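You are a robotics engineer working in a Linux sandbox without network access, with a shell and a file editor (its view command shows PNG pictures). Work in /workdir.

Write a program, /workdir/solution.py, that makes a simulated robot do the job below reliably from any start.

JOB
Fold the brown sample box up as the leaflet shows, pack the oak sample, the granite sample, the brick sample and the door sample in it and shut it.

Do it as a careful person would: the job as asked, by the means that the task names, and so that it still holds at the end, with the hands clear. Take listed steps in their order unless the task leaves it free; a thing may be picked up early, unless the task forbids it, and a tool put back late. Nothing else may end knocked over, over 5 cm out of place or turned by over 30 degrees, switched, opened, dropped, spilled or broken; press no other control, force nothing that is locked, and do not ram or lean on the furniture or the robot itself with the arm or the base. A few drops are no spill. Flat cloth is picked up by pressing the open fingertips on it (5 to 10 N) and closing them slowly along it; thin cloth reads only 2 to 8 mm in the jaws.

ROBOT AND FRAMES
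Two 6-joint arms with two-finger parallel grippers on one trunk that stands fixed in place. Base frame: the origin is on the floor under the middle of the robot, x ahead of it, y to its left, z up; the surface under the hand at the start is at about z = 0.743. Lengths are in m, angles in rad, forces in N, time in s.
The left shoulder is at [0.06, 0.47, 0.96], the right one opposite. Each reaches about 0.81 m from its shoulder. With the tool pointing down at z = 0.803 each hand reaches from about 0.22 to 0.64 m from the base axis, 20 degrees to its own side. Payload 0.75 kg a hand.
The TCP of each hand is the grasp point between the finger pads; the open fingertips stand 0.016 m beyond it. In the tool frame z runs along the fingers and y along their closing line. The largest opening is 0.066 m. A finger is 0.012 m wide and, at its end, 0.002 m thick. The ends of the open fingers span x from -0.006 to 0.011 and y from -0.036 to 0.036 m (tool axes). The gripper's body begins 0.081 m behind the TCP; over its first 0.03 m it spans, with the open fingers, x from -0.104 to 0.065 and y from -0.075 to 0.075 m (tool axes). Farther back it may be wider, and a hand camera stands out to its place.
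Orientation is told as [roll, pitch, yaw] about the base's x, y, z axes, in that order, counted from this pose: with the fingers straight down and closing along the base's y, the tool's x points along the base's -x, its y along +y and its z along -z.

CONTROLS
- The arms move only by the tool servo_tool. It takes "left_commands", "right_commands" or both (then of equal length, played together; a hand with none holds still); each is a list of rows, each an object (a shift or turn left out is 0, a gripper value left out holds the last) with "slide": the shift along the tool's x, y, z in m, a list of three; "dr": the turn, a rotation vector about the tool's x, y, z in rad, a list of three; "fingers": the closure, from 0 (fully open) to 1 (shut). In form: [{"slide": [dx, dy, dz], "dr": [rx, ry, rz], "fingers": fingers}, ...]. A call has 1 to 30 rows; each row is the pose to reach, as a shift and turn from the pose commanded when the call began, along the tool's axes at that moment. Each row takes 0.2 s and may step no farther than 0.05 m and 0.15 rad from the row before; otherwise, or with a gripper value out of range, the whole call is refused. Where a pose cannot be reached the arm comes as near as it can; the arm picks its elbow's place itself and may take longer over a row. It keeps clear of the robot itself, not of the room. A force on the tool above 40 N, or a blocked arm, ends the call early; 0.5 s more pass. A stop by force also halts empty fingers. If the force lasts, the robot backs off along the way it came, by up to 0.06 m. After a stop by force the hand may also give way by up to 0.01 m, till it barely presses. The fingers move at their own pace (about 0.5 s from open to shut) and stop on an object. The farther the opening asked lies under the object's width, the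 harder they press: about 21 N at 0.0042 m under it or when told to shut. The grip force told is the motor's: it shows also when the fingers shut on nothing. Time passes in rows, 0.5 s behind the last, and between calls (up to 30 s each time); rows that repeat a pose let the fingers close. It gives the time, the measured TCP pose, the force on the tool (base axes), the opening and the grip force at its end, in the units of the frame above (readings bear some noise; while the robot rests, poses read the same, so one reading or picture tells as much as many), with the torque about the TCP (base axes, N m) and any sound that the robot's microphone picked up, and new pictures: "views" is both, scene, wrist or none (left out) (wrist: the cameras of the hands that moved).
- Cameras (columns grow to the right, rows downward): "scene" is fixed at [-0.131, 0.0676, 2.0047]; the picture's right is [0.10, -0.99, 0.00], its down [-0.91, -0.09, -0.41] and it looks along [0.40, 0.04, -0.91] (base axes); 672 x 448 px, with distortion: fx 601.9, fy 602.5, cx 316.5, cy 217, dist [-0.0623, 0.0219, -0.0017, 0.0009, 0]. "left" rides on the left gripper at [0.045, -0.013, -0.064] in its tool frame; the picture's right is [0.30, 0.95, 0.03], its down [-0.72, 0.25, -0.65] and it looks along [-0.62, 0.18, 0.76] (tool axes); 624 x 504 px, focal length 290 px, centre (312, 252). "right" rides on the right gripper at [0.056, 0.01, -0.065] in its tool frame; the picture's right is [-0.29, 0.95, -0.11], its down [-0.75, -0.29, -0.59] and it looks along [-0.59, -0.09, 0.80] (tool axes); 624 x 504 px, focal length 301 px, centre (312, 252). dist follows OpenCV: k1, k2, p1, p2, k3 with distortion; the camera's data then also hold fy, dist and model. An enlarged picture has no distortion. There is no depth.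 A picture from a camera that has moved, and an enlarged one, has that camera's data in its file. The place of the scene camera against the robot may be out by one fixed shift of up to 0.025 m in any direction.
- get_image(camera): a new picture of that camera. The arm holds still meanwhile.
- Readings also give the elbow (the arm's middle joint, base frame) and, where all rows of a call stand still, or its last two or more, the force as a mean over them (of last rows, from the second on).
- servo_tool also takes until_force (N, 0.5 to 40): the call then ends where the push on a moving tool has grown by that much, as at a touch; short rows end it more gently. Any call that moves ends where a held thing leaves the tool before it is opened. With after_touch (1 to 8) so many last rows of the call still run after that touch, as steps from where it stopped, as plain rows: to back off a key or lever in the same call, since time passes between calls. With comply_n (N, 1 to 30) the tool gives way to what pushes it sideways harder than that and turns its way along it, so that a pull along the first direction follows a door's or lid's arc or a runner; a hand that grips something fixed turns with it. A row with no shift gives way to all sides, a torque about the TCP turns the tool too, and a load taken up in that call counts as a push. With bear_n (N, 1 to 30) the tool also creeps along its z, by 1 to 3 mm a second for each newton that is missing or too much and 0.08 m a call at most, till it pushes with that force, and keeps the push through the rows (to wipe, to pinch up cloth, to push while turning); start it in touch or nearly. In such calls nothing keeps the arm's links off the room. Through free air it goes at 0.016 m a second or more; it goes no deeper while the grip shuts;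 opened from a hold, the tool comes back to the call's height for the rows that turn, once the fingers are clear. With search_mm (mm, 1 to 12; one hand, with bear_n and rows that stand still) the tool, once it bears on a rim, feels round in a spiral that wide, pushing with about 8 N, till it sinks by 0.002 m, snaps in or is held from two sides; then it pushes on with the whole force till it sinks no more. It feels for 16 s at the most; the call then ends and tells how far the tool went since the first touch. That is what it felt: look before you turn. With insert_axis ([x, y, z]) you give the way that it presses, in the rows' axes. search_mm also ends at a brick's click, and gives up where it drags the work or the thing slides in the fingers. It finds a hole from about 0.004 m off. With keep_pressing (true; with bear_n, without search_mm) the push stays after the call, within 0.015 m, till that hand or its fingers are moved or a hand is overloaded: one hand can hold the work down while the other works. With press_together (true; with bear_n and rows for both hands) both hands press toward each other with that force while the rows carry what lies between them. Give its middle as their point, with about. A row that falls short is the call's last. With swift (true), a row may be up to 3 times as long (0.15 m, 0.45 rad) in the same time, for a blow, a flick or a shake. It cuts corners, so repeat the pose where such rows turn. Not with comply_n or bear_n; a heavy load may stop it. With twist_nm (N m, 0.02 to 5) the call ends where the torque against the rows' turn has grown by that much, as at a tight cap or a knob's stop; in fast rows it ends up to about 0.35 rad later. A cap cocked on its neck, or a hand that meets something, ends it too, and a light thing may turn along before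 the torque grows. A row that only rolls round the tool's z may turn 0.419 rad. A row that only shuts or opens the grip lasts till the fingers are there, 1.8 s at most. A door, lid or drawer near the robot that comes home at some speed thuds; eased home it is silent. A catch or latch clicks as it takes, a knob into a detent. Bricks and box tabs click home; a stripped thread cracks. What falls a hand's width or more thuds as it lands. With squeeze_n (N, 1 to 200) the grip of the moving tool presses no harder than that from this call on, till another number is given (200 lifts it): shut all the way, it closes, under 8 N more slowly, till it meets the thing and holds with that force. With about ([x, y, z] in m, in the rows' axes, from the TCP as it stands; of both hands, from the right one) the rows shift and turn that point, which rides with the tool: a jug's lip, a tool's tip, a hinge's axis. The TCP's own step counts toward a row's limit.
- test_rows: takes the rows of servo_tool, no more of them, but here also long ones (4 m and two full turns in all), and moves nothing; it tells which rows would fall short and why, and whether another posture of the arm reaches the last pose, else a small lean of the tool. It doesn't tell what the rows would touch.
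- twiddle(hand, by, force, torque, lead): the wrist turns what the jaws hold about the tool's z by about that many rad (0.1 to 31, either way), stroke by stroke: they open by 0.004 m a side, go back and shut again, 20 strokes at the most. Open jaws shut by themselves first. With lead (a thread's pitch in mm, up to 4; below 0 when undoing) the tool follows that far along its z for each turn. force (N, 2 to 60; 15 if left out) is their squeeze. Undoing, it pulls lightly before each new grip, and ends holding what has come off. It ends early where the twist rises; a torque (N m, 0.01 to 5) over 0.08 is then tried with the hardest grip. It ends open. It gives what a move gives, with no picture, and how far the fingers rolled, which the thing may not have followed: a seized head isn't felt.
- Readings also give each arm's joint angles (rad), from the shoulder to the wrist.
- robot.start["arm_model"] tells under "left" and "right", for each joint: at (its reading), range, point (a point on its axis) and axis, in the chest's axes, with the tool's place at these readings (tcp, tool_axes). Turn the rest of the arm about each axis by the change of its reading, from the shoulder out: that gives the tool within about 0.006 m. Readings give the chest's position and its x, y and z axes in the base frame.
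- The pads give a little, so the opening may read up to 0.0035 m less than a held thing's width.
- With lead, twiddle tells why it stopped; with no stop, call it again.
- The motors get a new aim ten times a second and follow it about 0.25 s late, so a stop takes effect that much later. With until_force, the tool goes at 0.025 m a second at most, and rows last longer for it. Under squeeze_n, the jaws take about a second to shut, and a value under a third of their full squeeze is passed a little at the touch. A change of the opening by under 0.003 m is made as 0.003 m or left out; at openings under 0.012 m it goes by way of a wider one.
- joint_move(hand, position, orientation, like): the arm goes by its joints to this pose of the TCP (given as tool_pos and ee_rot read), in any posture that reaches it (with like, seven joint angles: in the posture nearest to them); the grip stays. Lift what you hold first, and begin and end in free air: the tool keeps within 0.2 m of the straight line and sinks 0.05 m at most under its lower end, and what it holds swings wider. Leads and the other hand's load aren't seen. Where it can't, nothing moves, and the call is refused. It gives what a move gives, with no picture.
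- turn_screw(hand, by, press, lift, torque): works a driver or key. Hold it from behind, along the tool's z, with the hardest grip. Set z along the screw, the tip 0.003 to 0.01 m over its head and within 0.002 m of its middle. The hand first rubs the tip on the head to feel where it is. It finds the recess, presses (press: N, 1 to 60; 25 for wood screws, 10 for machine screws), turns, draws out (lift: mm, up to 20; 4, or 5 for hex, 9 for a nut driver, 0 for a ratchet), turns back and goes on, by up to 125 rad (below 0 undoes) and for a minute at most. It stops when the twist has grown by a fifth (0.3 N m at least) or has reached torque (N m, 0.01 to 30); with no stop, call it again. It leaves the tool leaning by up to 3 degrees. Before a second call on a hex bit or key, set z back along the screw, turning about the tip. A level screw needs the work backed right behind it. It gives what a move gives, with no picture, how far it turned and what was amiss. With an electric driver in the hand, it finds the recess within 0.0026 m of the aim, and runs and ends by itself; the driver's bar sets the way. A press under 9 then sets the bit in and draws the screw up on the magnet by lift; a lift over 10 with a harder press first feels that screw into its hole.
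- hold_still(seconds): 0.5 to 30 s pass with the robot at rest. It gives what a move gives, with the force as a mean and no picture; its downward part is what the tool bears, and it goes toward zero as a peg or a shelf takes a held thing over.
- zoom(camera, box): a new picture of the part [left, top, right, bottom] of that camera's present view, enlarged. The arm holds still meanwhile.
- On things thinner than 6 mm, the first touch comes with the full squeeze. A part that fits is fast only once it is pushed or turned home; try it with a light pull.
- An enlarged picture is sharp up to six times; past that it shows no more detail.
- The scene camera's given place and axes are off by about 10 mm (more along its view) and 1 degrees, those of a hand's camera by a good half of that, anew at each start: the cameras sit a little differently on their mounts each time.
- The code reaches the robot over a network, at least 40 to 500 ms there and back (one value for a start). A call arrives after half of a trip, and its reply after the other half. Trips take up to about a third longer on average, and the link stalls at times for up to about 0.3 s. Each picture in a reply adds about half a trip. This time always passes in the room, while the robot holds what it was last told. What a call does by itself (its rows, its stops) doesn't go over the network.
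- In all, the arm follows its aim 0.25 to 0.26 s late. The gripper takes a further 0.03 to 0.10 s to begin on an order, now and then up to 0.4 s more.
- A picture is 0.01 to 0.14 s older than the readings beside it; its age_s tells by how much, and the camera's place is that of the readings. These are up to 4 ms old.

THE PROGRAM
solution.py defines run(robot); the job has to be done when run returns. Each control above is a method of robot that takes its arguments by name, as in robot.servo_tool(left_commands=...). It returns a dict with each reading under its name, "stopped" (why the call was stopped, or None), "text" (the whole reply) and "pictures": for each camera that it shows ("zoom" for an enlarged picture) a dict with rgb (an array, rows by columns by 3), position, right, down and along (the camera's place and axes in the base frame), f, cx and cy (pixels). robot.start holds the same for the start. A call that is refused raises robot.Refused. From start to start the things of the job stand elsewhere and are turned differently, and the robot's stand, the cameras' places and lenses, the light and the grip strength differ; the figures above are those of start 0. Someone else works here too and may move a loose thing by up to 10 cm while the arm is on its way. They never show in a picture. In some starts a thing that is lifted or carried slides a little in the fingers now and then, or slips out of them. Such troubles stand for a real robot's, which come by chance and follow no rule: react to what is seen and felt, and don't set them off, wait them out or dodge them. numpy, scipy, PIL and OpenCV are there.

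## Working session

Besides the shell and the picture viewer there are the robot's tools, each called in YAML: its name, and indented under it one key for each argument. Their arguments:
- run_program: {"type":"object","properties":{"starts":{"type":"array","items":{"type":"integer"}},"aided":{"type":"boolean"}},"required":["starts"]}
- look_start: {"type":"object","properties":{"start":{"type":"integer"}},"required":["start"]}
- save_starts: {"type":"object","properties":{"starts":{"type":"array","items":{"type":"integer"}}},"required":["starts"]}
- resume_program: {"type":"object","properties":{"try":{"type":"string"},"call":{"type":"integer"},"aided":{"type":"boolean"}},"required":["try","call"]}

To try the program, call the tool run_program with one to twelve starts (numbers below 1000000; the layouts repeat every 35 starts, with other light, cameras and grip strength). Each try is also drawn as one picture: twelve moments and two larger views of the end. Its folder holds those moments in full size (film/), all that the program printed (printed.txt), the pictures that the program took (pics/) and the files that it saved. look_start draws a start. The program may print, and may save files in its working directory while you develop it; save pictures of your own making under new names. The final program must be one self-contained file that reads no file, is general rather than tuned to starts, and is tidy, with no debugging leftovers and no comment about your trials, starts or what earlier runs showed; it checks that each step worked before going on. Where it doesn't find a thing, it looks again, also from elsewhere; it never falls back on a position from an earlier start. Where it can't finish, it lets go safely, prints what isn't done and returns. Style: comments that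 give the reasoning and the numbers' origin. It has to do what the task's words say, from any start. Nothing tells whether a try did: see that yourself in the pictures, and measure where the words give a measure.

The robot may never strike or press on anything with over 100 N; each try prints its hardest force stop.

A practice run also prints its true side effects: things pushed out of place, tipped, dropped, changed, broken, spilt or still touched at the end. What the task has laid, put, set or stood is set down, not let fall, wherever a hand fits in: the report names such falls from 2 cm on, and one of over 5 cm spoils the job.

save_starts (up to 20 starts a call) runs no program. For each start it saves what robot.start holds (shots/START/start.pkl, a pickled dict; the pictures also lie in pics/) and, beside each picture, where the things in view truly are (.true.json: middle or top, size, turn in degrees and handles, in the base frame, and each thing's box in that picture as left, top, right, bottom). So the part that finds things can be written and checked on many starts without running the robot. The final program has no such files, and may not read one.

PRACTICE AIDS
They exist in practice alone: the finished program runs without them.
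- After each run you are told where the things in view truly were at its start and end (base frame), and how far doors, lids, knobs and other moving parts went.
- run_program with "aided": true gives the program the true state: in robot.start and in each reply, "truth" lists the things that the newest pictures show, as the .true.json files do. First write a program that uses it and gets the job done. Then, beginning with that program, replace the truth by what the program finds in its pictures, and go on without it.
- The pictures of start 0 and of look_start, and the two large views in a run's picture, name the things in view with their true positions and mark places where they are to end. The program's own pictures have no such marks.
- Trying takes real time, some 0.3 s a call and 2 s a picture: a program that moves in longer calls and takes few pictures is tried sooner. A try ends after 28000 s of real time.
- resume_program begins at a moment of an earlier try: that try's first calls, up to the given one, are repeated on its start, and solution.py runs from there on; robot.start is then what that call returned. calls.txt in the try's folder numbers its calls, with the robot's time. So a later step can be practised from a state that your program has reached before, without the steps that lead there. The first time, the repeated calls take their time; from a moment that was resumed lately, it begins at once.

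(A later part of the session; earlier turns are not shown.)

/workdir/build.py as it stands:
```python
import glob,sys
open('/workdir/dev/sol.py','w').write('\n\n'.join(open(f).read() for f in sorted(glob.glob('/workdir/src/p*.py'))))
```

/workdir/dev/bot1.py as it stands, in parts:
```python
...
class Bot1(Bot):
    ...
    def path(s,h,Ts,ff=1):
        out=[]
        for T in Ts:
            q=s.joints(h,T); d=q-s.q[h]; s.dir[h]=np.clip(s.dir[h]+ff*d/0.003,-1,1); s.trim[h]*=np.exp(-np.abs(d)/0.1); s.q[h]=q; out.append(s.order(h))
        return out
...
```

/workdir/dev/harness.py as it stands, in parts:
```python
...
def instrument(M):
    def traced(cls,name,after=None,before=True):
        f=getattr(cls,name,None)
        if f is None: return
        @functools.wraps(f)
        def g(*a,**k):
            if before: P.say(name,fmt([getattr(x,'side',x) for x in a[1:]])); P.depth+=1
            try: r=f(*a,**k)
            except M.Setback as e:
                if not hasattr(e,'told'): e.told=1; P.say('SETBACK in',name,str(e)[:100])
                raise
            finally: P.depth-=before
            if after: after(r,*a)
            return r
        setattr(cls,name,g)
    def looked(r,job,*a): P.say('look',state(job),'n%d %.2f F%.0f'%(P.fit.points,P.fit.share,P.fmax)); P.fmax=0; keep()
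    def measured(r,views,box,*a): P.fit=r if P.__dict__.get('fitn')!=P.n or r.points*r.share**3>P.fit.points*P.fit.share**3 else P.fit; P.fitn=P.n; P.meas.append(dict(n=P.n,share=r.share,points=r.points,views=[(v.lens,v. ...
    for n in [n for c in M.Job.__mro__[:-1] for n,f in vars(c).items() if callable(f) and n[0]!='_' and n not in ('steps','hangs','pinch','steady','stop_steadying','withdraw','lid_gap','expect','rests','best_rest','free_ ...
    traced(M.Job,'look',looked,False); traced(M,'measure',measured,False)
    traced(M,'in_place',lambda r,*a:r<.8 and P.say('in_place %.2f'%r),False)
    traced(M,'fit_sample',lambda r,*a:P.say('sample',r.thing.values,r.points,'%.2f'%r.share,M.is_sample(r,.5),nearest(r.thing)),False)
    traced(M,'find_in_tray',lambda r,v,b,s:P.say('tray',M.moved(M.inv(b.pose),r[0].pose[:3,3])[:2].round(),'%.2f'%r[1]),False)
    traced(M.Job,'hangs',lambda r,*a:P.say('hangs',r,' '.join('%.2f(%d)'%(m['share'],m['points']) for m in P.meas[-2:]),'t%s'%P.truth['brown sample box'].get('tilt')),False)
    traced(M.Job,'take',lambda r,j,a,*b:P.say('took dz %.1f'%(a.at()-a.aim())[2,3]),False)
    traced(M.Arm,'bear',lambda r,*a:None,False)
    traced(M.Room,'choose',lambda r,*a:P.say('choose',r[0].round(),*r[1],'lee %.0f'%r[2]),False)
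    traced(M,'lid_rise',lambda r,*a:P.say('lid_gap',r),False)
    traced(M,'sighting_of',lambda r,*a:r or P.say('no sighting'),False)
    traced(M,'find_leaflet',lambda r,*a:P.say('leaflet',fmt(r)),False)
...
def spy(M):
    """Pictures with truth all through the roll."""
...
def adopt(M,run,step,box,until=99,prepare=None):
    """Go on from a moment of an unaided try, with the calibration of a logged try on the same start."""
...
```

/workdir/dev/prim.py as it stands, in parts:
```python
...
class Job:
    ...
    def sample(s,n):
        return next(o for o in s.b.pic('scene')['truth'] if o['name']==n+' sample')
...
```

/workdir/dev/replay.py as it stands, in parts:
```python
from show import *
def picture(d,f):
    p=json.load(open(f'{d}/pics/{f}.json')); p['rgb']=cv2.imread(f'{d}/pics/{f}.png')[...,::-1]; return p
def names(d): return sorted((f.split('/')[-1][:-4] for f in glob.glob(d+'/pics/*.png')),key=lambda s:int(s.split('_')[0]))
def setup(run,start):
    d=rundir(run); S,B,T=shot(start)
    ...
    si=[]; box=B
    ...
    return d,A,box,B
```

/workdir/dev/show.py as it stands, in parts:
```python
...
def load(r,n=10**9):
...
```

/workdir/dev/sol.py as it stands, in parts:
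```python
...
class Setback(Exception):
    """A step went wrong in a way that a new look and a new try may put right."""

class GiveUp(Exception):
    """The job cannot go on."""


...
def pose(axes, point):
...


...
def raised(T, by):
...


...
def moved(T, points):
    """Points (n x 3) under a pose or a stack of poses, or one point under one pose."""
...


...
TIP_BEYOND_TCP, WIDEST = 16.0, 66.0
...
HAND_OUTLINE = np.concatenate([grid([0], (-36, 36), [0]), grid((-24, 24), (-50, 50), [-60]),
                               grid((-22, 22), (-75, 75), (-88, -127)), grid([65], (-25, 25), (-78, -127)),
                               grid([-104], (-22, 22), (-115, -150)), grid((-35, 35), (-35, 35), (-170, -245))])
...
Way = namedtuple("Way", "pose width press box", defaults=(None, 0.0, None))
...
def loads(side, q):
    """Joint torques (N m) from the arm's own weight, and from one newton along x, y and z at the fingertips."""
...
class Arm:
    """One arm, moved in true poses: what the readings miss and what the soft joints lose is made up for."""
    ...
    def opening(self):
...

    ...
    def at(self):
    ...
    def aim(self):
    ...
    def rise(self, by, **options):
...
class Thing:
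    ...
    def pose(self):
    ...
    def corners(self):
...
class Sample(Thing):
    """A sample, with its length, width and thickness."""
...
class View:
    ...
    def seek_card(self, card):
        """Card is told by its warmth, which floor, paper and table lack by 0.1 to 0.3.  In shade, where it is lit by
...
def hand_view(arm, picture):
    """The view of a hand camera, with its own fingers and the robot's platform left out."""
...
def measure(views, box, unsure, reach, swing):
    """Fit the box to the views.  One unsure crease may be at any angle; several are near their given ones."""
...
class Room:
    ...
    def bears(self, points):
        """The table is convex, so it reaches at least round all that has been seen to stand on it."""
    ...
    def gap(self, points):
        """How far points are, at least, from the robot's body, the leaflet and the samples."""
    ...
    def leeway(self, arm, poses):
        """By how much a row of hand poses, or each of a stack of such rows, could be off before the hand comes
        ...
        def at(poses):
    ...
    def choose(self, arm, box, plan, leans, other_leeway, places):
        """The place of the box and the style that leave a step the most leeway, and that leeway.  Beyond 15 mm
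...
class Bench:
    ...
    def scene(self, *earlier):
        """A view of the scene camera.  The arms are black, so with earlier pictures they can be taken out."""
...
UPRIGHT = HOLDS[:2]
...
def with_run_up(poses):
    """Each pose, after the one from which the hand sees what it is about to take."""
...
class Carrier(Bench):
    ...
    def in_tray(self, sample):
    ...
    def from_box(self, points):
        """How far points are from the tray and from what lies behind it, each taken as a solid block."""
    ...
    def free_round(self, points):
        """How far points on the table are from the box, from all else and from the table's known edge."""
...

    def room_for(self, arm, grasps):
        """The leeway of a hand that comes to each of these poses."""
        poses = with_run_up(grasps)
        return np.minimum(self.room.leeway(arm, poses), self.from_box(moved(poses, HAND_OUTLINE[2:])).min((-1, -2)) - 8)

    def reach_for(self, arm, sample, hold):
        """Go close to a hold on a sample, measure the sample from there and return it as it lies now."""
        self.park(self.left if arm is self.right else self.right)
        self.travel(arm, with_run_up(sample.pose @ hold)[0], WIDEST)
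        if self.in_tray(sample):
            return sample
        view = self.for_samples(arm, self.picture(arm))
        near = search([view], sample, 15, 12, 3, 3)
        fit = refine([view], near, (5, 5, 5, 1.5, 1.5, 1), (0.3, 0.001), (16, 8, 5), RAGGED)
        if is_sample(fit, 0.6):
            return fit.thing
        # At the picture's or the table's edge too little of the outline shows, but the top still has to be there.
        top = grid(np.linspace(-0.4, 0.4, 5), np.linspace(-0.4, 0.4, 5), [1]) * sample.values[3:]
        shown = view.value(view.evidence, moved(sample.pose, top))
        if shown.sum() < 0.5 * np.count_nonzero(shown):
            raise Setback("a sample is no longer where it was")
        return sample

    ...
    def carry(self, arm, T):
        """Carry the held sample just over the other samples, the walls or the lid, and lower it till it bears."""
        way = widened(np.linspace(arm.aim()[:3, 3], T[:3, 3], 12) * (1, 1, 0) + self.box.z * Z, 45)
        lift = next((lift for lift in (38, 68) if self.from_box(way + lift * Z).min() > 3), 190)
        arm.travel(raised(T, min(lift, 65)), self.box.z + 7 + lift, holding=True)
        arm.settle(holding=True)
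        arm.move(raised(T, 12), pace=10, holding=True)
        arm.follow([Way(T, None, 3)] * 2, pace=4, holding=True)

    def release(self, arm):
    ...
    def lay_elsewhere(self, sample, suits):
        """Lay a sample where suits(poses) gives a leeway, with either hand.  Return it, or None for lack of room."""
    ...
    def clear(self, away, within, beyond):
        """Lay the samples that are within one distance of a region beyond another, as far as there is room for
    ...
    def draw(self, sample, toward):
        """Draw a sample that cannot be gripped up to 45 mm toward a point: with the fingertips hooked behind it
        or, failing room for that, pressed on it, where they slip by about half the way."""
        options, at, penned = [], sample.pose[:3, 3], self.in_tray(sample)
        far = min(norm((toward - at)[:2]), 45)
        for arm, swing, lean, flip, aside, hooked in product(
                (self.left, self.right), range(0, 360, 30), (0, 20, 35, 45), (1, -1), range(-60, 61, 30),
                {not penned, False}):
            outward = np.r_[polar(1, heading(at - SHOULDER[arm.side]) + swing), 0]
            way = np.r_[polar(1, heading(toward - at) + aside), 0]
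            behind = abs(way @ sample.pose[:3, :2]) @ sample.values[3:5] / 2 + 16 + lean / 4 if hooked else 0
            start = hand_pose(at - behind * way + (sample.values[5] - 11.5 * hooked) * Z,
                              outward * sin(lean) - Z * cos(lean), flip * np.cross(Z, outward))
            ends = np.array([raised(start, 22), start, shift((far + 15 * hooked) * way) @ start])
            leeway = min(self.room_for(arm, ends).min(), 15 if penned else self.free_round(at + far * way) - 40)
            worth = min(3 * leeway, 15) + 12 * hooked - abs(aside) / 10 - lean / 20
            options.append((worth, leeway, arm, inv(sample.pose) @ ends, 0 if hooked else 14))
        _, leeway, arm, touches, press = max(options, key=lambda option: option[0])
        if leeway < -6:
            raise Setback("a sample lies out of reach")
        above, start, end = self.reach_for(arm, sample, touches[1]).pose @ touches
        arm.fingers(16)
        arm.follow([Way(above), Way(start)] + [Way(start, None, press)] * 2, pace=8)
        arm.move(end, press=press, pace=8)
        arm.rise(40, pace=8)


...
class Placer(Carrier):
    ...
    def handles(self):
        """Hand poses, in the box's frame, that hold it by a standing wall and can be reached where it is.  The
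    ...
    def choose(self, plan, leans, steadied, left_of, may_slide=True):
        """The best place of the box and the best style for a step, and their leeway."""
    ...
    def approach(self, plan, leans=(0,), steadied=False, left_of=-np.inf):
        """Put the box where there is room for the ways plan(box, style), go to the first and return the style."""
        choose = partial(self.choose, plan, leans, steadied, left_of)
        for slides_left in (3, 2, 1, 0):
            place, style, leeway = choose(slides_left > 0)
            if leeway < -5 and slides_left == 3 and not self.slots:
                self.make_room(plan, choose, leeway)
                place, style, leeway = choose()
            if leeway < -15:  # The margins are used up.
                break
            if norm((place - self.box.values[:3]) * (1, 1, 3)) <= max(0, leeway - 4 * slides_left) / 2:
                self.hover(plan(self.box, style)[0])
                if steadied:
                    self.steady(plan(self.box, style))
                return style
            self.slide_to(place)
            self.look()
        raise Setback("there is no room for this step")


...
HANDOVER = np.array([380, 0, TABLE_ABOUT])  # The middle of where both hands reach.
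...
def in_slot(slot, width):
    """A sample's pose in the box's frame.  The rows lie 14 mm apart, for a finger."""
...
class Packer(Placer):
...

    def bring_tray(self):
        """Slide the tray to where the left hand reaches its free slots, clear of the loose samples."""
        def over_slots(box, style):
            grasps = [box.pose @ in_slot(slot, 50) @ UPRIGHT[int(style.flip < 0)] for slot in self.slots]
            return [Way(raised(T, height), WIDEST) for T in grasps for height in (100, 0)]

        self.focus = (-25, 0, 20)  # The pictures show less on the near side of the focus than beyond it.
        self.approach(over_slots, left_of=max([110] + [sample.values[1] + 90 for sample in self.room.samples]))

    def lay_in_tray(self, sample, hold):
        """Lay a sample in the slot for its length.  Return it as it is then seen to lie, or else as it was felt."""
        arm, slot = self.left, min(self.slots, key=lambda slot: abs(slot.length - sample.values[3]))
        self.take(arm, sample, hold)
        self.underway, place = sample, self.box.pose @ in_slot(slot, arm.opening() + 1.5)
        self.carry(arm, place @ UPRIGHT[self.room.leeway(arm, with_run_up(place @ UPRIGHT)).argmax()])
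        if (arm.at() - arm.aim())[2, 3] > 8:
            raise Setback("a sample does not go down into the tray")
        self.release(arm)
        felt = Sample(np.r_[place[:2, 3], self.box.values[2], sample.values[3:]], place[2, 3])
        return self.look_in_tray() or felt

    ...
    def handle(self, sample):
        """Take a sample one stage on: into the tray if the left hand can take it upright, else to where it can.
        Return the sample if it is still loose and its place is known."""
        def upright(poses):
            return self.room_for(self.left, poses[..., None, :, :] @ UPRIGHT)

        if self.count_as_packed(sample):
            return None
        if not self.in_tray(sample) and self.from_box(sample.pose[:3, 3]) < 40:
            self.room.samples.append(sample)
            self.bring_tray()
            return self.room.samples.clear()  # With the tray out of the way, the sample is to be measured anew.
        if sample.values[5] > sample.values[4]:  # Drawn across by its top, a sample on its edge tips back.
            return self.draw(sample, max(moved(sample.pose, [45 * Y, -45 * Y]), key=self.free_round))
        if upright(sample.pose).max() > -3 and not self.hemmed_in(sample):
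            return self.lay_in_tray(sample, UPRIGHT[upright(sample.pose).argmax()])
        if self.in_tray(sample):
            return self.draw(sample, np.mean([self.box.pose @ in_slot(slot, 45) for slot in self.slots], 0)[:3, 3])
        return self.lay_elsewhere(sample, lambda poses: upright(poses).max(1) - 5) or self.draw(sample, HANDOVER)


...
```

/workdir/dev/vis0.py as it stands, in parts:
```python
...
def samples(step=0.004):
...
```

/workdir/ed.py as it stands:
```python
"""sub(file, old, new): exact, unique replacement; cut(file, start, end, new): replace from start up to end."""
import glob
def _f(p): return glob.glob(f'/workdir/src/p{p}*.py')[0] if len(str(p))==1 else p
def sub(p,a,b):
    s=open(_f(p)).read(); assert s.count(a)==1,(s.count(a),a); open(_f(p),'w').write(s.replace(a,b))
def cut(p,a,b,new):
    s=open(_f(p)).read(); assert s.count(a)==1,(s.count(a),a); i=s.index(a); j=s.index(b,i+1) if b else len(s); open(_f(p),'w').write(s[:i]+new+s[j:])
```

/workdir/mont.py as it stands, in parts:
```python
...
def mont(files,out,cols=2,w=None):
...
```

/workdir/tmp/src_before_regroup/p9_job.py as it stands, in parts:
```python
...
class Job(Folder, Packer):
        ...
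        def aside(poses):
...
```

View /workdir/tmp/o.png

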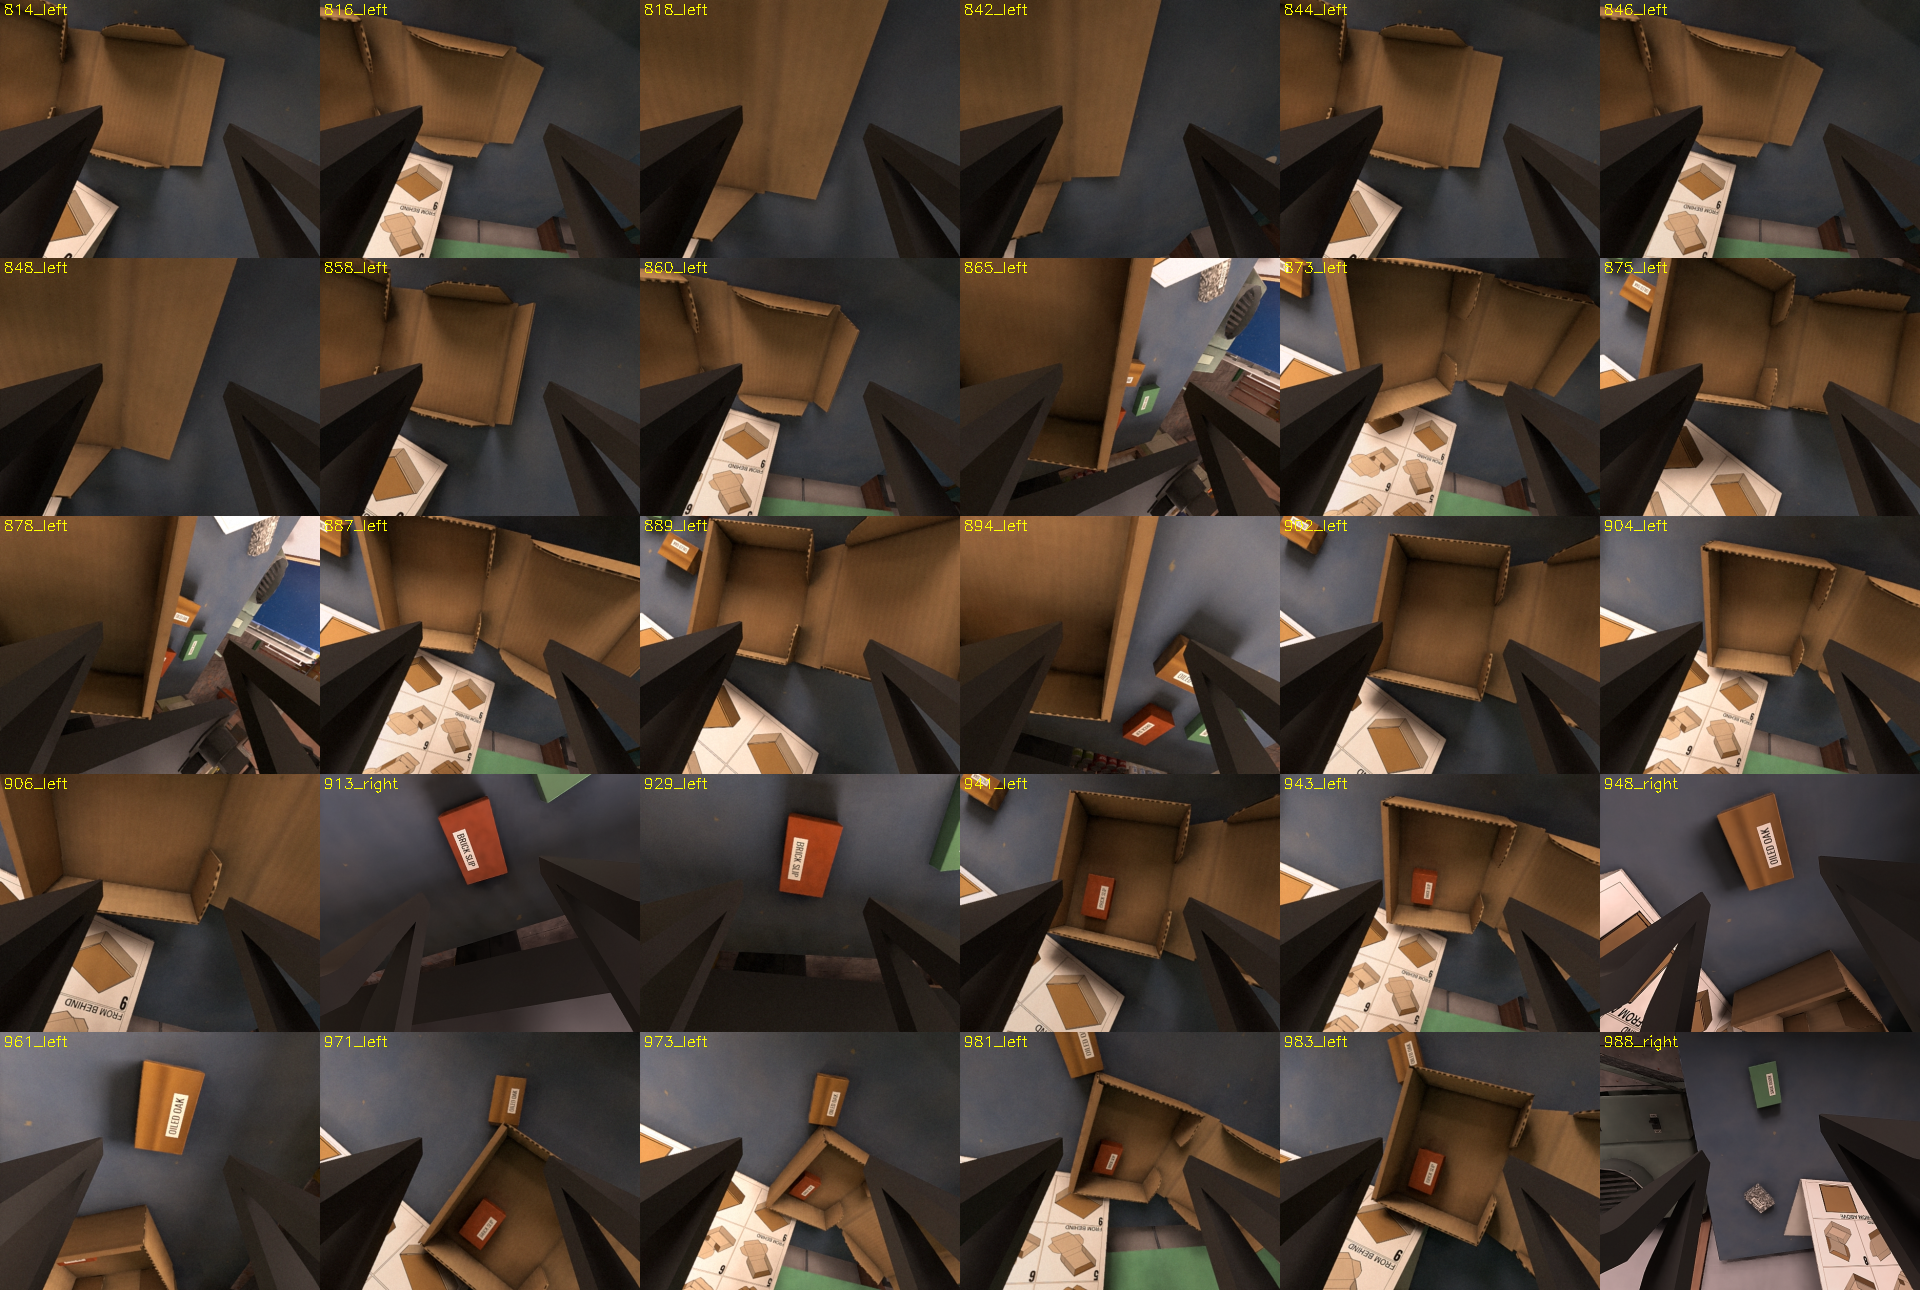

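```bash
cd /workdir && cat > dev/d.py <<'E'
from show import *
S=pickle.load(open('runs/098_start192/states.pkl','rb'))
J=pickle.loads([s for s in S if s[3]==17][0][4]); print(J.box.values,J.slots,J.room.leaflet.values,J.room.ground)
J.box.values[:3]=524,370,-8
z=J.box.z
J.room.samples=[Sample([622,-159,40,68,45,20],z),Sample([369,-159,14,68,45,20],z),Sample([387,274,25,72,48,21],z)]
def over_slots(box, style):
    grasps = [box.pose @ in_slot(slot, 50) @ UPRIGHT[int(style.flip < 0)] for slot in J.slots]
    return [Way(raised(T, height), WIDEST) for T in grasps for height in (100, 0)]
print([round(J.room.leeway(J.left,(J.box.pose@h)[None])) for h in J.handles()], J.room.gap(J.box.corners()).min())
for lo in (364,330,300,110):
    t=time.time(); print(lo,J.choose(over_slots,(0,),False,lo),time.time()-t)
E
./py dev/d.py
```

```text
[425.7 219.4   8.4  -0.   90.4  88.  100.   33.6   0.   63.5  88.8  85.6  92.   94.7  87.8  85.9  92.   92.8] [Slot(length=np.float64(62.4632980290189), x=np.float64(38.87464539650196), row=1), Slot(length=np.float64(70.74929079300392), x=np.float64(-34.73164901450945), row=1), Slot(length=np.float64(70.16710355782423), x=np.float64(-41.12933434735691), row=-1)] [575. 153.   0.] [[ 725.   358. ]
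 [ 286.8  484.1]
 [ 162.2  427.5]
 [ 136.9  345.2]
 [ 288.8  -99.1]
 [ 348.7 -185.9]
 [ 622.9 -187.9]
 [ 669.  -145.7]
 [ 725.   -52. ]]
[3, 28, 17, 56, -2, -3, 25, 25, -4] -29.600263840721855
364 Choice(place=array([311., 388.,   0.]), style=Style(lean=0, flip=1), leeway=np.float64(-57.5)) 2.1297147274017334
330 Choice(place=array([311., 388.,   0.]), style=Style(lean=0, flip=1), leeway=np.float64(-23.5)) 2.1396238803863525
300 Choice(place=array([296., 380.,   2.]), style=Style(lean=0, flip=1), leeway=np.float64(-5.122598018034786)) 1.217630386352539
110 Choice(place=array([365., 340., -48.]), style=Style(lean=0, flip=-1), leeway=np.float64(0.07589242974511023)) 0.7462208271026611
```

```bash
cd /workdir && cat > dev/d.py <<'E'
from replay import *
S=pickle.load(open('runs/098_start192/states.pkl','rb'))
J=pickle.loads([s for s in S if s[3]==17][0][4]); d='runs/096_start192'
def V(*fs):
    o=[]
    for f in fs:
        a=getattr(J,f.split('_')[1]); v=hand_view(a,picture(d,f)); v.seek_card(a.card_colour); o.append(v)
    return o
B=[]
for fs in (('941_left','943_left'),('971_left','973_left'),('981_left','983_left')):
    f=measure(V(*fs),J.box,[],260,60); print(f.thing.values,f.share); B.append(f.thing)
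mont([draw(v,B[0]) for v in V('948_right','961_left','971_left')]+sorted(glob.glob(d+'/film/*'))[-5:-2],'tmp/o.png',3,520)
E
./py dev/d.py; grep -h -A2 " bring_tray" runs/0[5-9]*/log.txt | grep choose | awk '{print $NF}' | sort -n | head -12 | tr '\n' ' '; ls runs/096_start192/film
```

```text
[425.  240.6  24.6  -0.   90.5  88.  100.   32.8   0.   63.5  89.1  85.6  92.   94.7  88.3  85.5  92.   92.8] 0.9197860962566845
[496.5 351.9   0.2  -0.   89.   88.  100.   33.6   0.   63.5  87.5  84.3  92.   94.7  87.2  84.8  92.   92.8] 0.8095238095238095
[524.3 375.2  -6.6  -0.   89.8  88.  100.   34.1   0.   63.5  87.9  86.   92.   94.7  88.6  85.4  92.   92.8] 0.8214285714285714
10 15 15 15 15 15 15 15 15 16 16 16 00_0s.png
01_42s.png
02_91s.png
03_217s.png
04_348s.png
05_544s.png
06_762s.png
07_944s.png
08_1171s.png
09_1613s.png
10_1987s.png
11_2436s.png
```

View /workdir/tmp/o.png

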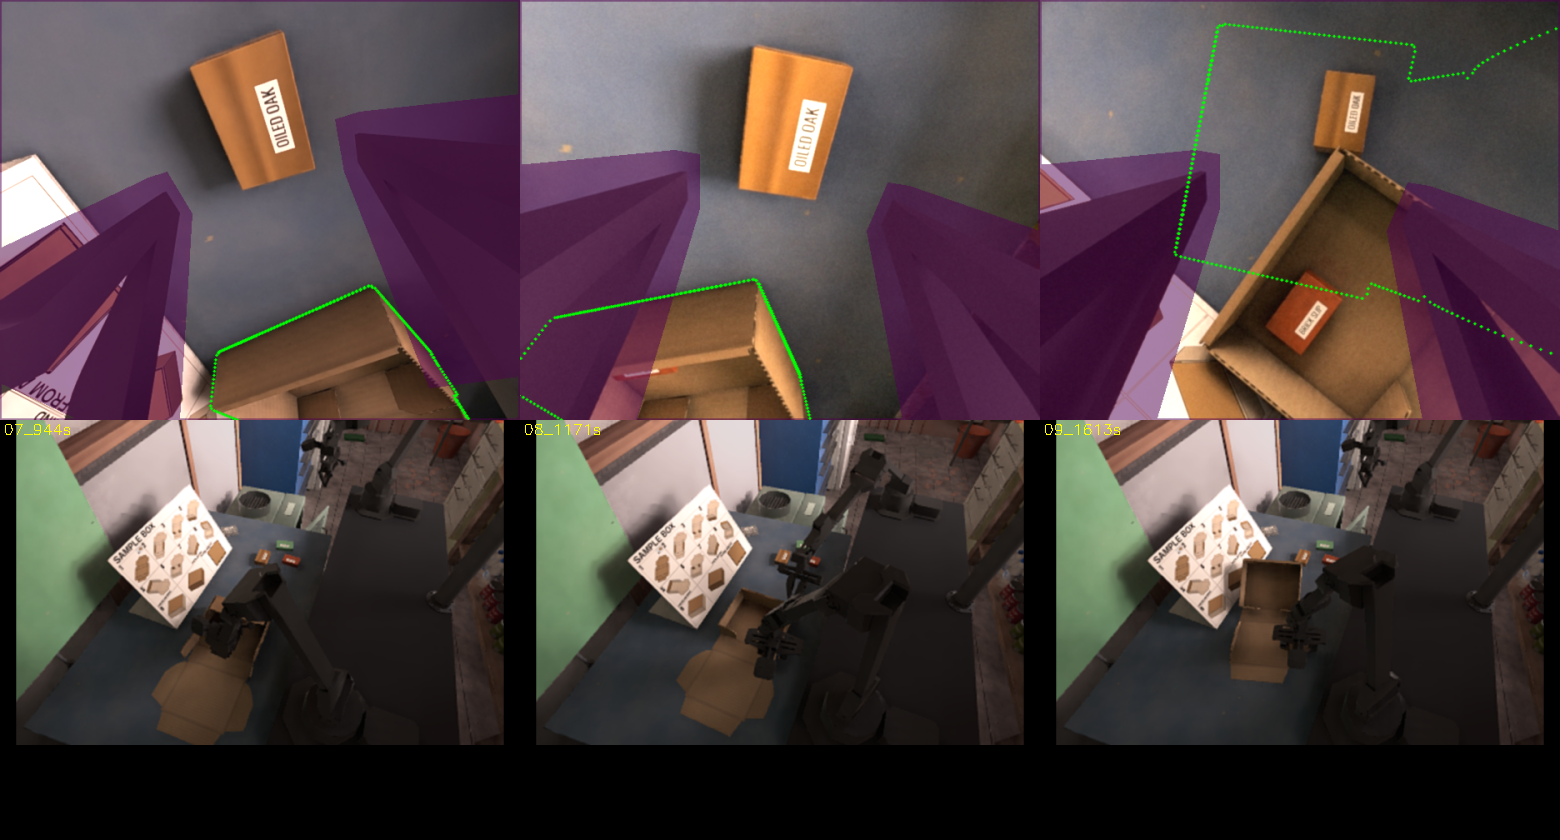

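```bash
cd /workdir && grep -n -B1 -A3 "^class Setback\|^class GiveUp" src/*.py | cut -c1-150; cat > tmp/e.py <<'E'
from ed import *
sub(1,'''class GiveUp(''','''class NoRoom(Setback):
    """No place was found where a step can be done."""


class GiveUp(''')
sub(9,'''raise Setback("there is no room for this step")''','''raise NoRoom("there is no room for this step")''')
cut(8,'''    def room_for(self, arm, grasps):''','''    def reach_for(''','''    def room_for(self, arm, grasps, in_tray=False):
        """The leeway of a hand that comes to each of these poses.  In the tray its fingertips are left aside."""
        poses = with_run_up(grasps)
        points = moved(poses, HAND_OUTLINE[2 * in_tray:])
        return np.minimum(self.room.leeway(arm, poses), self.from_box(points).min((-1, -2)) - 8)

''')
sub(8,'''            leeway = min(self.room_for(arm, ends).min(), 15 if penned else self.free_round(at + far * way) - 40)
''','''            leeway = min(self.room_for(arm, ends, penned).min(), 15 if penned else self.free_round(at + far * way) - 40)
''')
cut('b','''    def bring_tray(self):''','''    def lay_in_tray(''','''    def over_slots(self, box):
        """For each way round that the hand can be, its poses in and above the free slots."""
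        slots = box.pose @ [in_slot(slot, 50) for slot in self.slots]
        return np.concatenate([raised(slots, 100), slots]) @ UPRIGHT[:, None]

    def bring_tray(self):
        """Slide the tray to where the left hand reaches its free slots, clear of the loose samples."""
        self.focus = (-25, 0, 20)  # The pictures show less on the near side of the focus than beyond it.
        self.approach(lambda box, style: [Way(T, WIDEST) for T in self.over_slots(box)[int(style.flip < 0)]],
                      left_of=max([110] + [sample.values[1] + 90 for sample in self.room.samples]))

    def part_from_tray(self, sample):
        """Bring the tray within reach and clear of a sample.  Where the sample leaves no room for that, move the
        sample to the right first.  Return it if its place is then known."""
        self.room.samples.append(sample)
        try:
            self.bring_tray()
        except NoRoom:
            self.room.samples.remove(sample)
            return self.lay_elsewhere(sample, lambda poses: 70 - poses[:, 1, 3]) or self.draw(sample, HANDOVER)
        return self.room.samples.clear()  # With the tray out of the way, the sample is to be measured anew.

''')
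sub('b','''poses[..., None, :, :] @ UPRIGHT)
''','''poses[..., None, :, :] @ UPRIGHT, self.in_tray(sample))
''')
cut('b','''        if not self.in_tray(sample) and self.from_box(sample.pose[:3, 3]) < 40:''','''        if sample.values[5] > sample.values[4]:''','''        out_of_reach = self.room.leeway(self.left, self.over_slots(self.box)).max() < -8
        if not self.in_tray(sample) and (out_of_reach or self.from_box(sample.pose[:3, 3]) < 40):
            return self.part_from_tray(sample)
''')
E
PYTHONPATH=. python3 tmp/e.py; python3 build.py
cat > tmp/stub192.py <<'E'
import sys; sys.path.insert(0,'/workdir/dev')
import sol, harness, numpy as np
def prep(j):
    a=j.left; j.picture(a); j.scene(); P=harness.P
    P.say('oak',{k:v for k,v in P.truth['oak sample'].items() if k in('centre','tilt','yaw','foot_top_z','size')}.items(),a.at()[:3,3],j.box.z,a.opening(),P.truth['brown sample box']['centre'])
    a.rise(j.box.z+8-a.aim()[2,3],pace=8); j.release(a)
    j.room.samples.clear()
run=harness.adopt(sol,'098_start192',17,((496,352,0),{}),99,prep)
E
cp tmp/stub192.py solution.py
```

```text
src/p1_geometry.py-26-
src/p1_geometry.py:27:class Setback(Exception):
src/p1_geometry.py-28-    """A step went wrong in a way that a new look and a new try may put right."""
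src/p1_geometry.py-29-
src/p1_geometry.py-30-
src/p1_geometry.py:31:class GiveUp(Exception):
src/p1_geometry.py-32-    """The job cannot go on."""
src/p1_geometry.py-33-
src/p1_geometry.py-34-
```

resume_program:
  try: "096_start192"
  call: 898
  aided: true

```text
start 192: the program ran to its end; ended at 2759 s after 180 calls; force stops 0; side effects: none; picture: runs/103_start192/film.png
truly, at the start (base frame, m): brown sample box middle [0.347, 0.178, 0.743], turned 23.0 degrees; oak sample middle [0.428, -0.057, 0.752], turned -87.0 degrees; brown sample box inside top [0.346, 0.179, 0.744], turned 23.0 degrees; granite sample middle [0.622, -0.159, 0.751], turned 40.0 degrees; brick sample middle [0.317, -0.082, 0.751], turned 179.0 degrees; door sample middle [0.369, -0.159, 0.75], turned -166.0 degrees; brown sample box left side middle [0.233, 0.128, 0.743], turned to 0.0 degrees (shut 90.0, open 0.0); brown sample box left front ear middle [0.276, 0.03, 0.743], turned to -0.0 degrees (shut 90.0, open 0.0); brown sample box left back ear middle [0.19, 0.227, 0.743], turned to 0.0 degrees (shut 90.0, open 0.0); brown sample box front wall middle [0.39, 0.078, 0.743], turned to -0.0 degrees (shut 90.0, open 0.0); brown sample box wall top middle [0.402, 0.049, 0.743], turned to -0.0 degrees (shut 90.0, open 0.0); brown sample box back wall middle [0.303, 0.278, 0.743], turned to -0.0 degrees (shut 90.0, open 0.0); brown sample box inner wall middle [0.415, 0.021, 0.743], turned to -0.0 degrees (shut 90.0, open 0.0); brown sample box right side middle [0.461, 0.227, 0.743], turned to 0.0 degrees (shut 90.0, open 0.0); brown sample box left lid wing middle [0.157, 0.332, 0.743], turned to 0.0 degrees (shut 90.0, open 0.0); brown sample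 box right front ear middle [0.503, 0.128, 0.743], turned to -0.0 degrees (shut 90.0, open 0.0)
truly, at the end (base frame, m): brown sample box middle [0.398, 0.299, 0.743], turned 14.0 degrees; brown sample box left back ear middle [0.314, 0.359, 0.77], turned to 90.1 degrees (shut 90.0, open 0.0); brown sample box back wall middle [0.378, 0.379, 0.77], turned to 87.9 degrees (shut 90.0, open 0.0); brown sample box lid middle [0.396, 0.306, 0.795], turned to 94.3 degrees (shut 90.0, open 0.0); brown sample box left lid wing middle [0.309, 0.282, 0.773], turned to 94.3 degrees (shut 90.0, open 0.0); brown sample box left side middle [0.304, 0.276, 0.77], turned to 89.7 degrees (shut 90.0, open 0.0); brown sample box wall top middle [0.417, 0.223, 0.798], turned to 82.6 degrees (shut 90.0, open 0.0); brown sample box right side middle [0.492, 0.323, 0.77], turned to 89.7 degrees (shut 90.0, open 0.0); brown sample box left front ear middle [0.352, 0.207, 0.77], turned to 89.6 degrees (shut 90.0, open 0.0); brown sample box lid flap middle [0.415, 0.231, 0.769], turned to 85.5 degrees (shut 90.0, open 0.0); brown sample box inner wall middle [0.416, 0.227, 0.772], turned to 96.6 degrees (shut 90.0, open 0.0); brown sample box front wall middle [0.418, 0.22, 0.77], turned to 89.5 degrees (shut 90.0, open 0.0); air scrubber switch middle [0.47, -0.426, 0.614], turned to -0.0 degrees (shut 0.0, open 50.0)
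truly, parts that move: brown sample box left side turns from 90 (shut) to 0 (open) degrees: 0 at the start, 0 to 145.3 on the way, 89.7 at the end; brown sample box left front ear turns from 90 (shut) to 0 (open) degrees: -0 at the start, -21 to 141.2 on the way, 89.6 at the end; brown sample box left back ear turns from 90 (shut) to 0 (open) degrees: 0 at the start, -21.2 to 149.7 on the way, 90.1 at the end; brown sample box front wall turns from 90 (shut) to 0 (open) degrees: -0 at the start, -0.5 to 91.1 on the way, 89.5 at the end; brown sample box wall top turns from 90 (shut) to 0 (open) degrees: -0 at the start, -0 to 97.7 on the way, 82.6 at the end; brown sample box back wall turns from 90 (shut) to 0 (open) degrees: -0 at the start, -1.9 to 90.5 on the way, 87.9 at the end; brown sample box inner wall turns from 90 (shut) to 0 (open) degrees: -0 at the start, -0 to 108.2 on the way, 96.6 at the end; brown sample box right side turns from 90 (shut) to 0 (open) degrees: 0 at the start, 0 to 146 on the way, 89.7 at the end
```

```bash
cd /workdir && cp tmp/sol_096.py solution.py; cat $(ls -d runs/1*| tail -1)/log.txt | grep -v " sample \[" | cut -c1-250
```

```text
2 2284s  oak dict_items([('centre', [0.366, 0.243, 0.801]), ('size', [0.071, 0.045, 0.021]), ('yaw', -156.0), ('tilt', 45), ('foot_top_z', [0.769, 0.833])]) [382.4 254.3 818.5] 743.8754400838241 44.5 [0.472, 0.334, 0.743]
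14 2310s  look 496 352 -0.8 (d0,5,1 t0) fw=90/90 wt=88/83 iw=100/97 bw=35/36 lf=60/63 rs=88/89 ls=89/89 rfe=85/90 lfe=86/90 rbe=92/86 lbe=92/87 rlw=96/96 llw=96/95 n875 0.85 F7
14 2310s  pack 2
14 2310s   find_samples 
26 2352s   over_slots [496. 352.  -1.]
26 2352s   part_from_tray [360. 249.  25.]
26 2352s    bring_tray 
26 2352s     over_slots [496. 352.  -1.]
26 2352s     over_slots [496. 352.  -1.]
26 2352s     over_slots [496. 352.  -1.]
26 2352s     choose [335. 380.   0.] 0 1 lee -41
26 2352s     over_slots [496. 352.  -1.]
26 2352s     over_slots [496. 352.  -1.]
26 2352s     over_slots [496. 352.  -1.]
26 2352s     choose [311. 388.   0.] 0 1 lee -33
26 2352s     SETBACK in bring_tray there is no room for this step
26 2352s    lay_elsewhere [360. 249.  25.] 
26 2352s     take left [360. 249.  25.] [3. 0. 7.]
33 2367s     took dz -0.9
33 2367s     carry left [313.  40. 751.]
39 2380s   over_slots [496. 352.  -1.]
39 2380s   lay_in_tray [310.  40.   0.] [3. 0. 7.]
39 2380s    take left [310.  40.   0.] [3. 0. 7.]
44 2389s    took dz -0.7
44 2389s    carry left [465. 384. 754.]
52 2412s    look 497 352 -0.9 (d1,5,1 t0) lbe=92/84 n308 0.80 F10
52 2412s    tray [-37.  33.] 0.99
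52 2412s  pack 3
52 2412s   over_slots [497. 352.  -1.]
52 2412s   lay_elsewhere [ 377. -155.   15.] 
52 2412s    take right [ 377. -155.   15.] [-3.  0.  7.]
61 2437s    took dz -0.9
61 2437s    carry right [327. -22. 751.]
66 2447s   over_slots [497. 352.  -1.]
66 2447s   lay_in_tray [330. -20.  30.] [3. 0. 7.]
66 2447s    take left [330. -20.  30.] [3. 0. 7.]
79 2480s    took dz -1.3
79 2480s    carry left [458. 323. 754.]
89 2504s    look 495 348 0.6 (d1,5,1 t0) n310 0.84 F19
89 2504s    tray [-41. -26.] 1.00
89 2504s  pack 4
89 2504s   over_slots [495. 348.   1.]
89 2504s   lay_elsewhere [ 632. -151.   42.] 
89 2504s    take right [ 632. -151.   42.] [5. 0. 9.]
97 2524s    took dz -0.2
97 2524s    carry right [432.  64. 753.]
102 2536s   over_slots [495. 348.   1.]
102 2536s   lay_in_tray [430.  60.  60.] [3. 0. 7.]
102 2536s    take left [430.  60.  60.] [3. 0. 7.]
111 2557s    took dz -2.0
111 2557s    carry left [534. 380. 754.]
126 2588s    look 495 348 0.6 (d1,5,1 t0) rbe=92/84 n304 0.82 F7
126 2588s    tray [33. 31.] 0.99
126 2588s  shut 
126 2588s   is_shut 
130 2597s    look 494 349 0.5 (d0,6,0 t0) n278 0.81 F7
130 2597s   close_lid 
130 2597s    choose [395. 300.  16.] 0 1 lee 15
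130 2597s    slide_to [395. 300.  16.]
143 2646s    look 398 302 15.1 (d1,3,1 t0) n353 0.91 F8
143 2646s    choose [398. 302.  15.] 0 1 lee 14
175 2742s   is_shut 
179 2753s    look 399 303 15.0 (d1,4,1 t0) bw=87/88 l=90/94 lf=77/86 rbe=92/90 lbe=92/90 n433 0.99 F17
179 2753s    lid_gap -2
180 2759s  DONE 399 303 15.0 (d1,4,1 t0) bw=89/88 l=93/94
```

```bash
cd /workdir && cat > tmp/e.py <<'E'
from ed import *
sub(8,'for lift in (38, 68) if','for lift in (38, 80) if')
sub(8,'''        """Carry the held sample just over the other samples, the walls or the lid, and lower it till it bears."""
''','''        """Carry the held sample over the other samples, the walls or the lid, and lower it till it bears.  It may
        hang askew in the fingers, so it passes some 20 mm over them."""
''')
sub('dev/harness.py',"('steps','hangs',","('steps','over_slots','hangs',")
E
PYTHONPATH=. python3 tmp/e.py; python3 build.py
cat > tmp/stubroll.py <<'E'
import sys; sys.path.insert(0,'/workdir/dev')
import sol, harness
main=harness.main(sol,until=8)
harness.spy(sol); harness.EVERY=3
def run(robot):
    mode=int(abs(robot.start['left_tool_pos'][0])*1e4+.5)%3; done=[]
    bear=sol.Arm.bear
    def b(a,ways,*x,**k):
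        if sys._getframe(1).f_code.co_name=='roll_front':
            done.append(1)
            if len(done)==mode: raise sol.Setback('forced %d'%mode)
        return bear(a,ways,*x,**k)
    sol.Arm.bear=b
    main(robot)
E
cp tmp/stubroll.py solution.py
```

```text
(no output)
```

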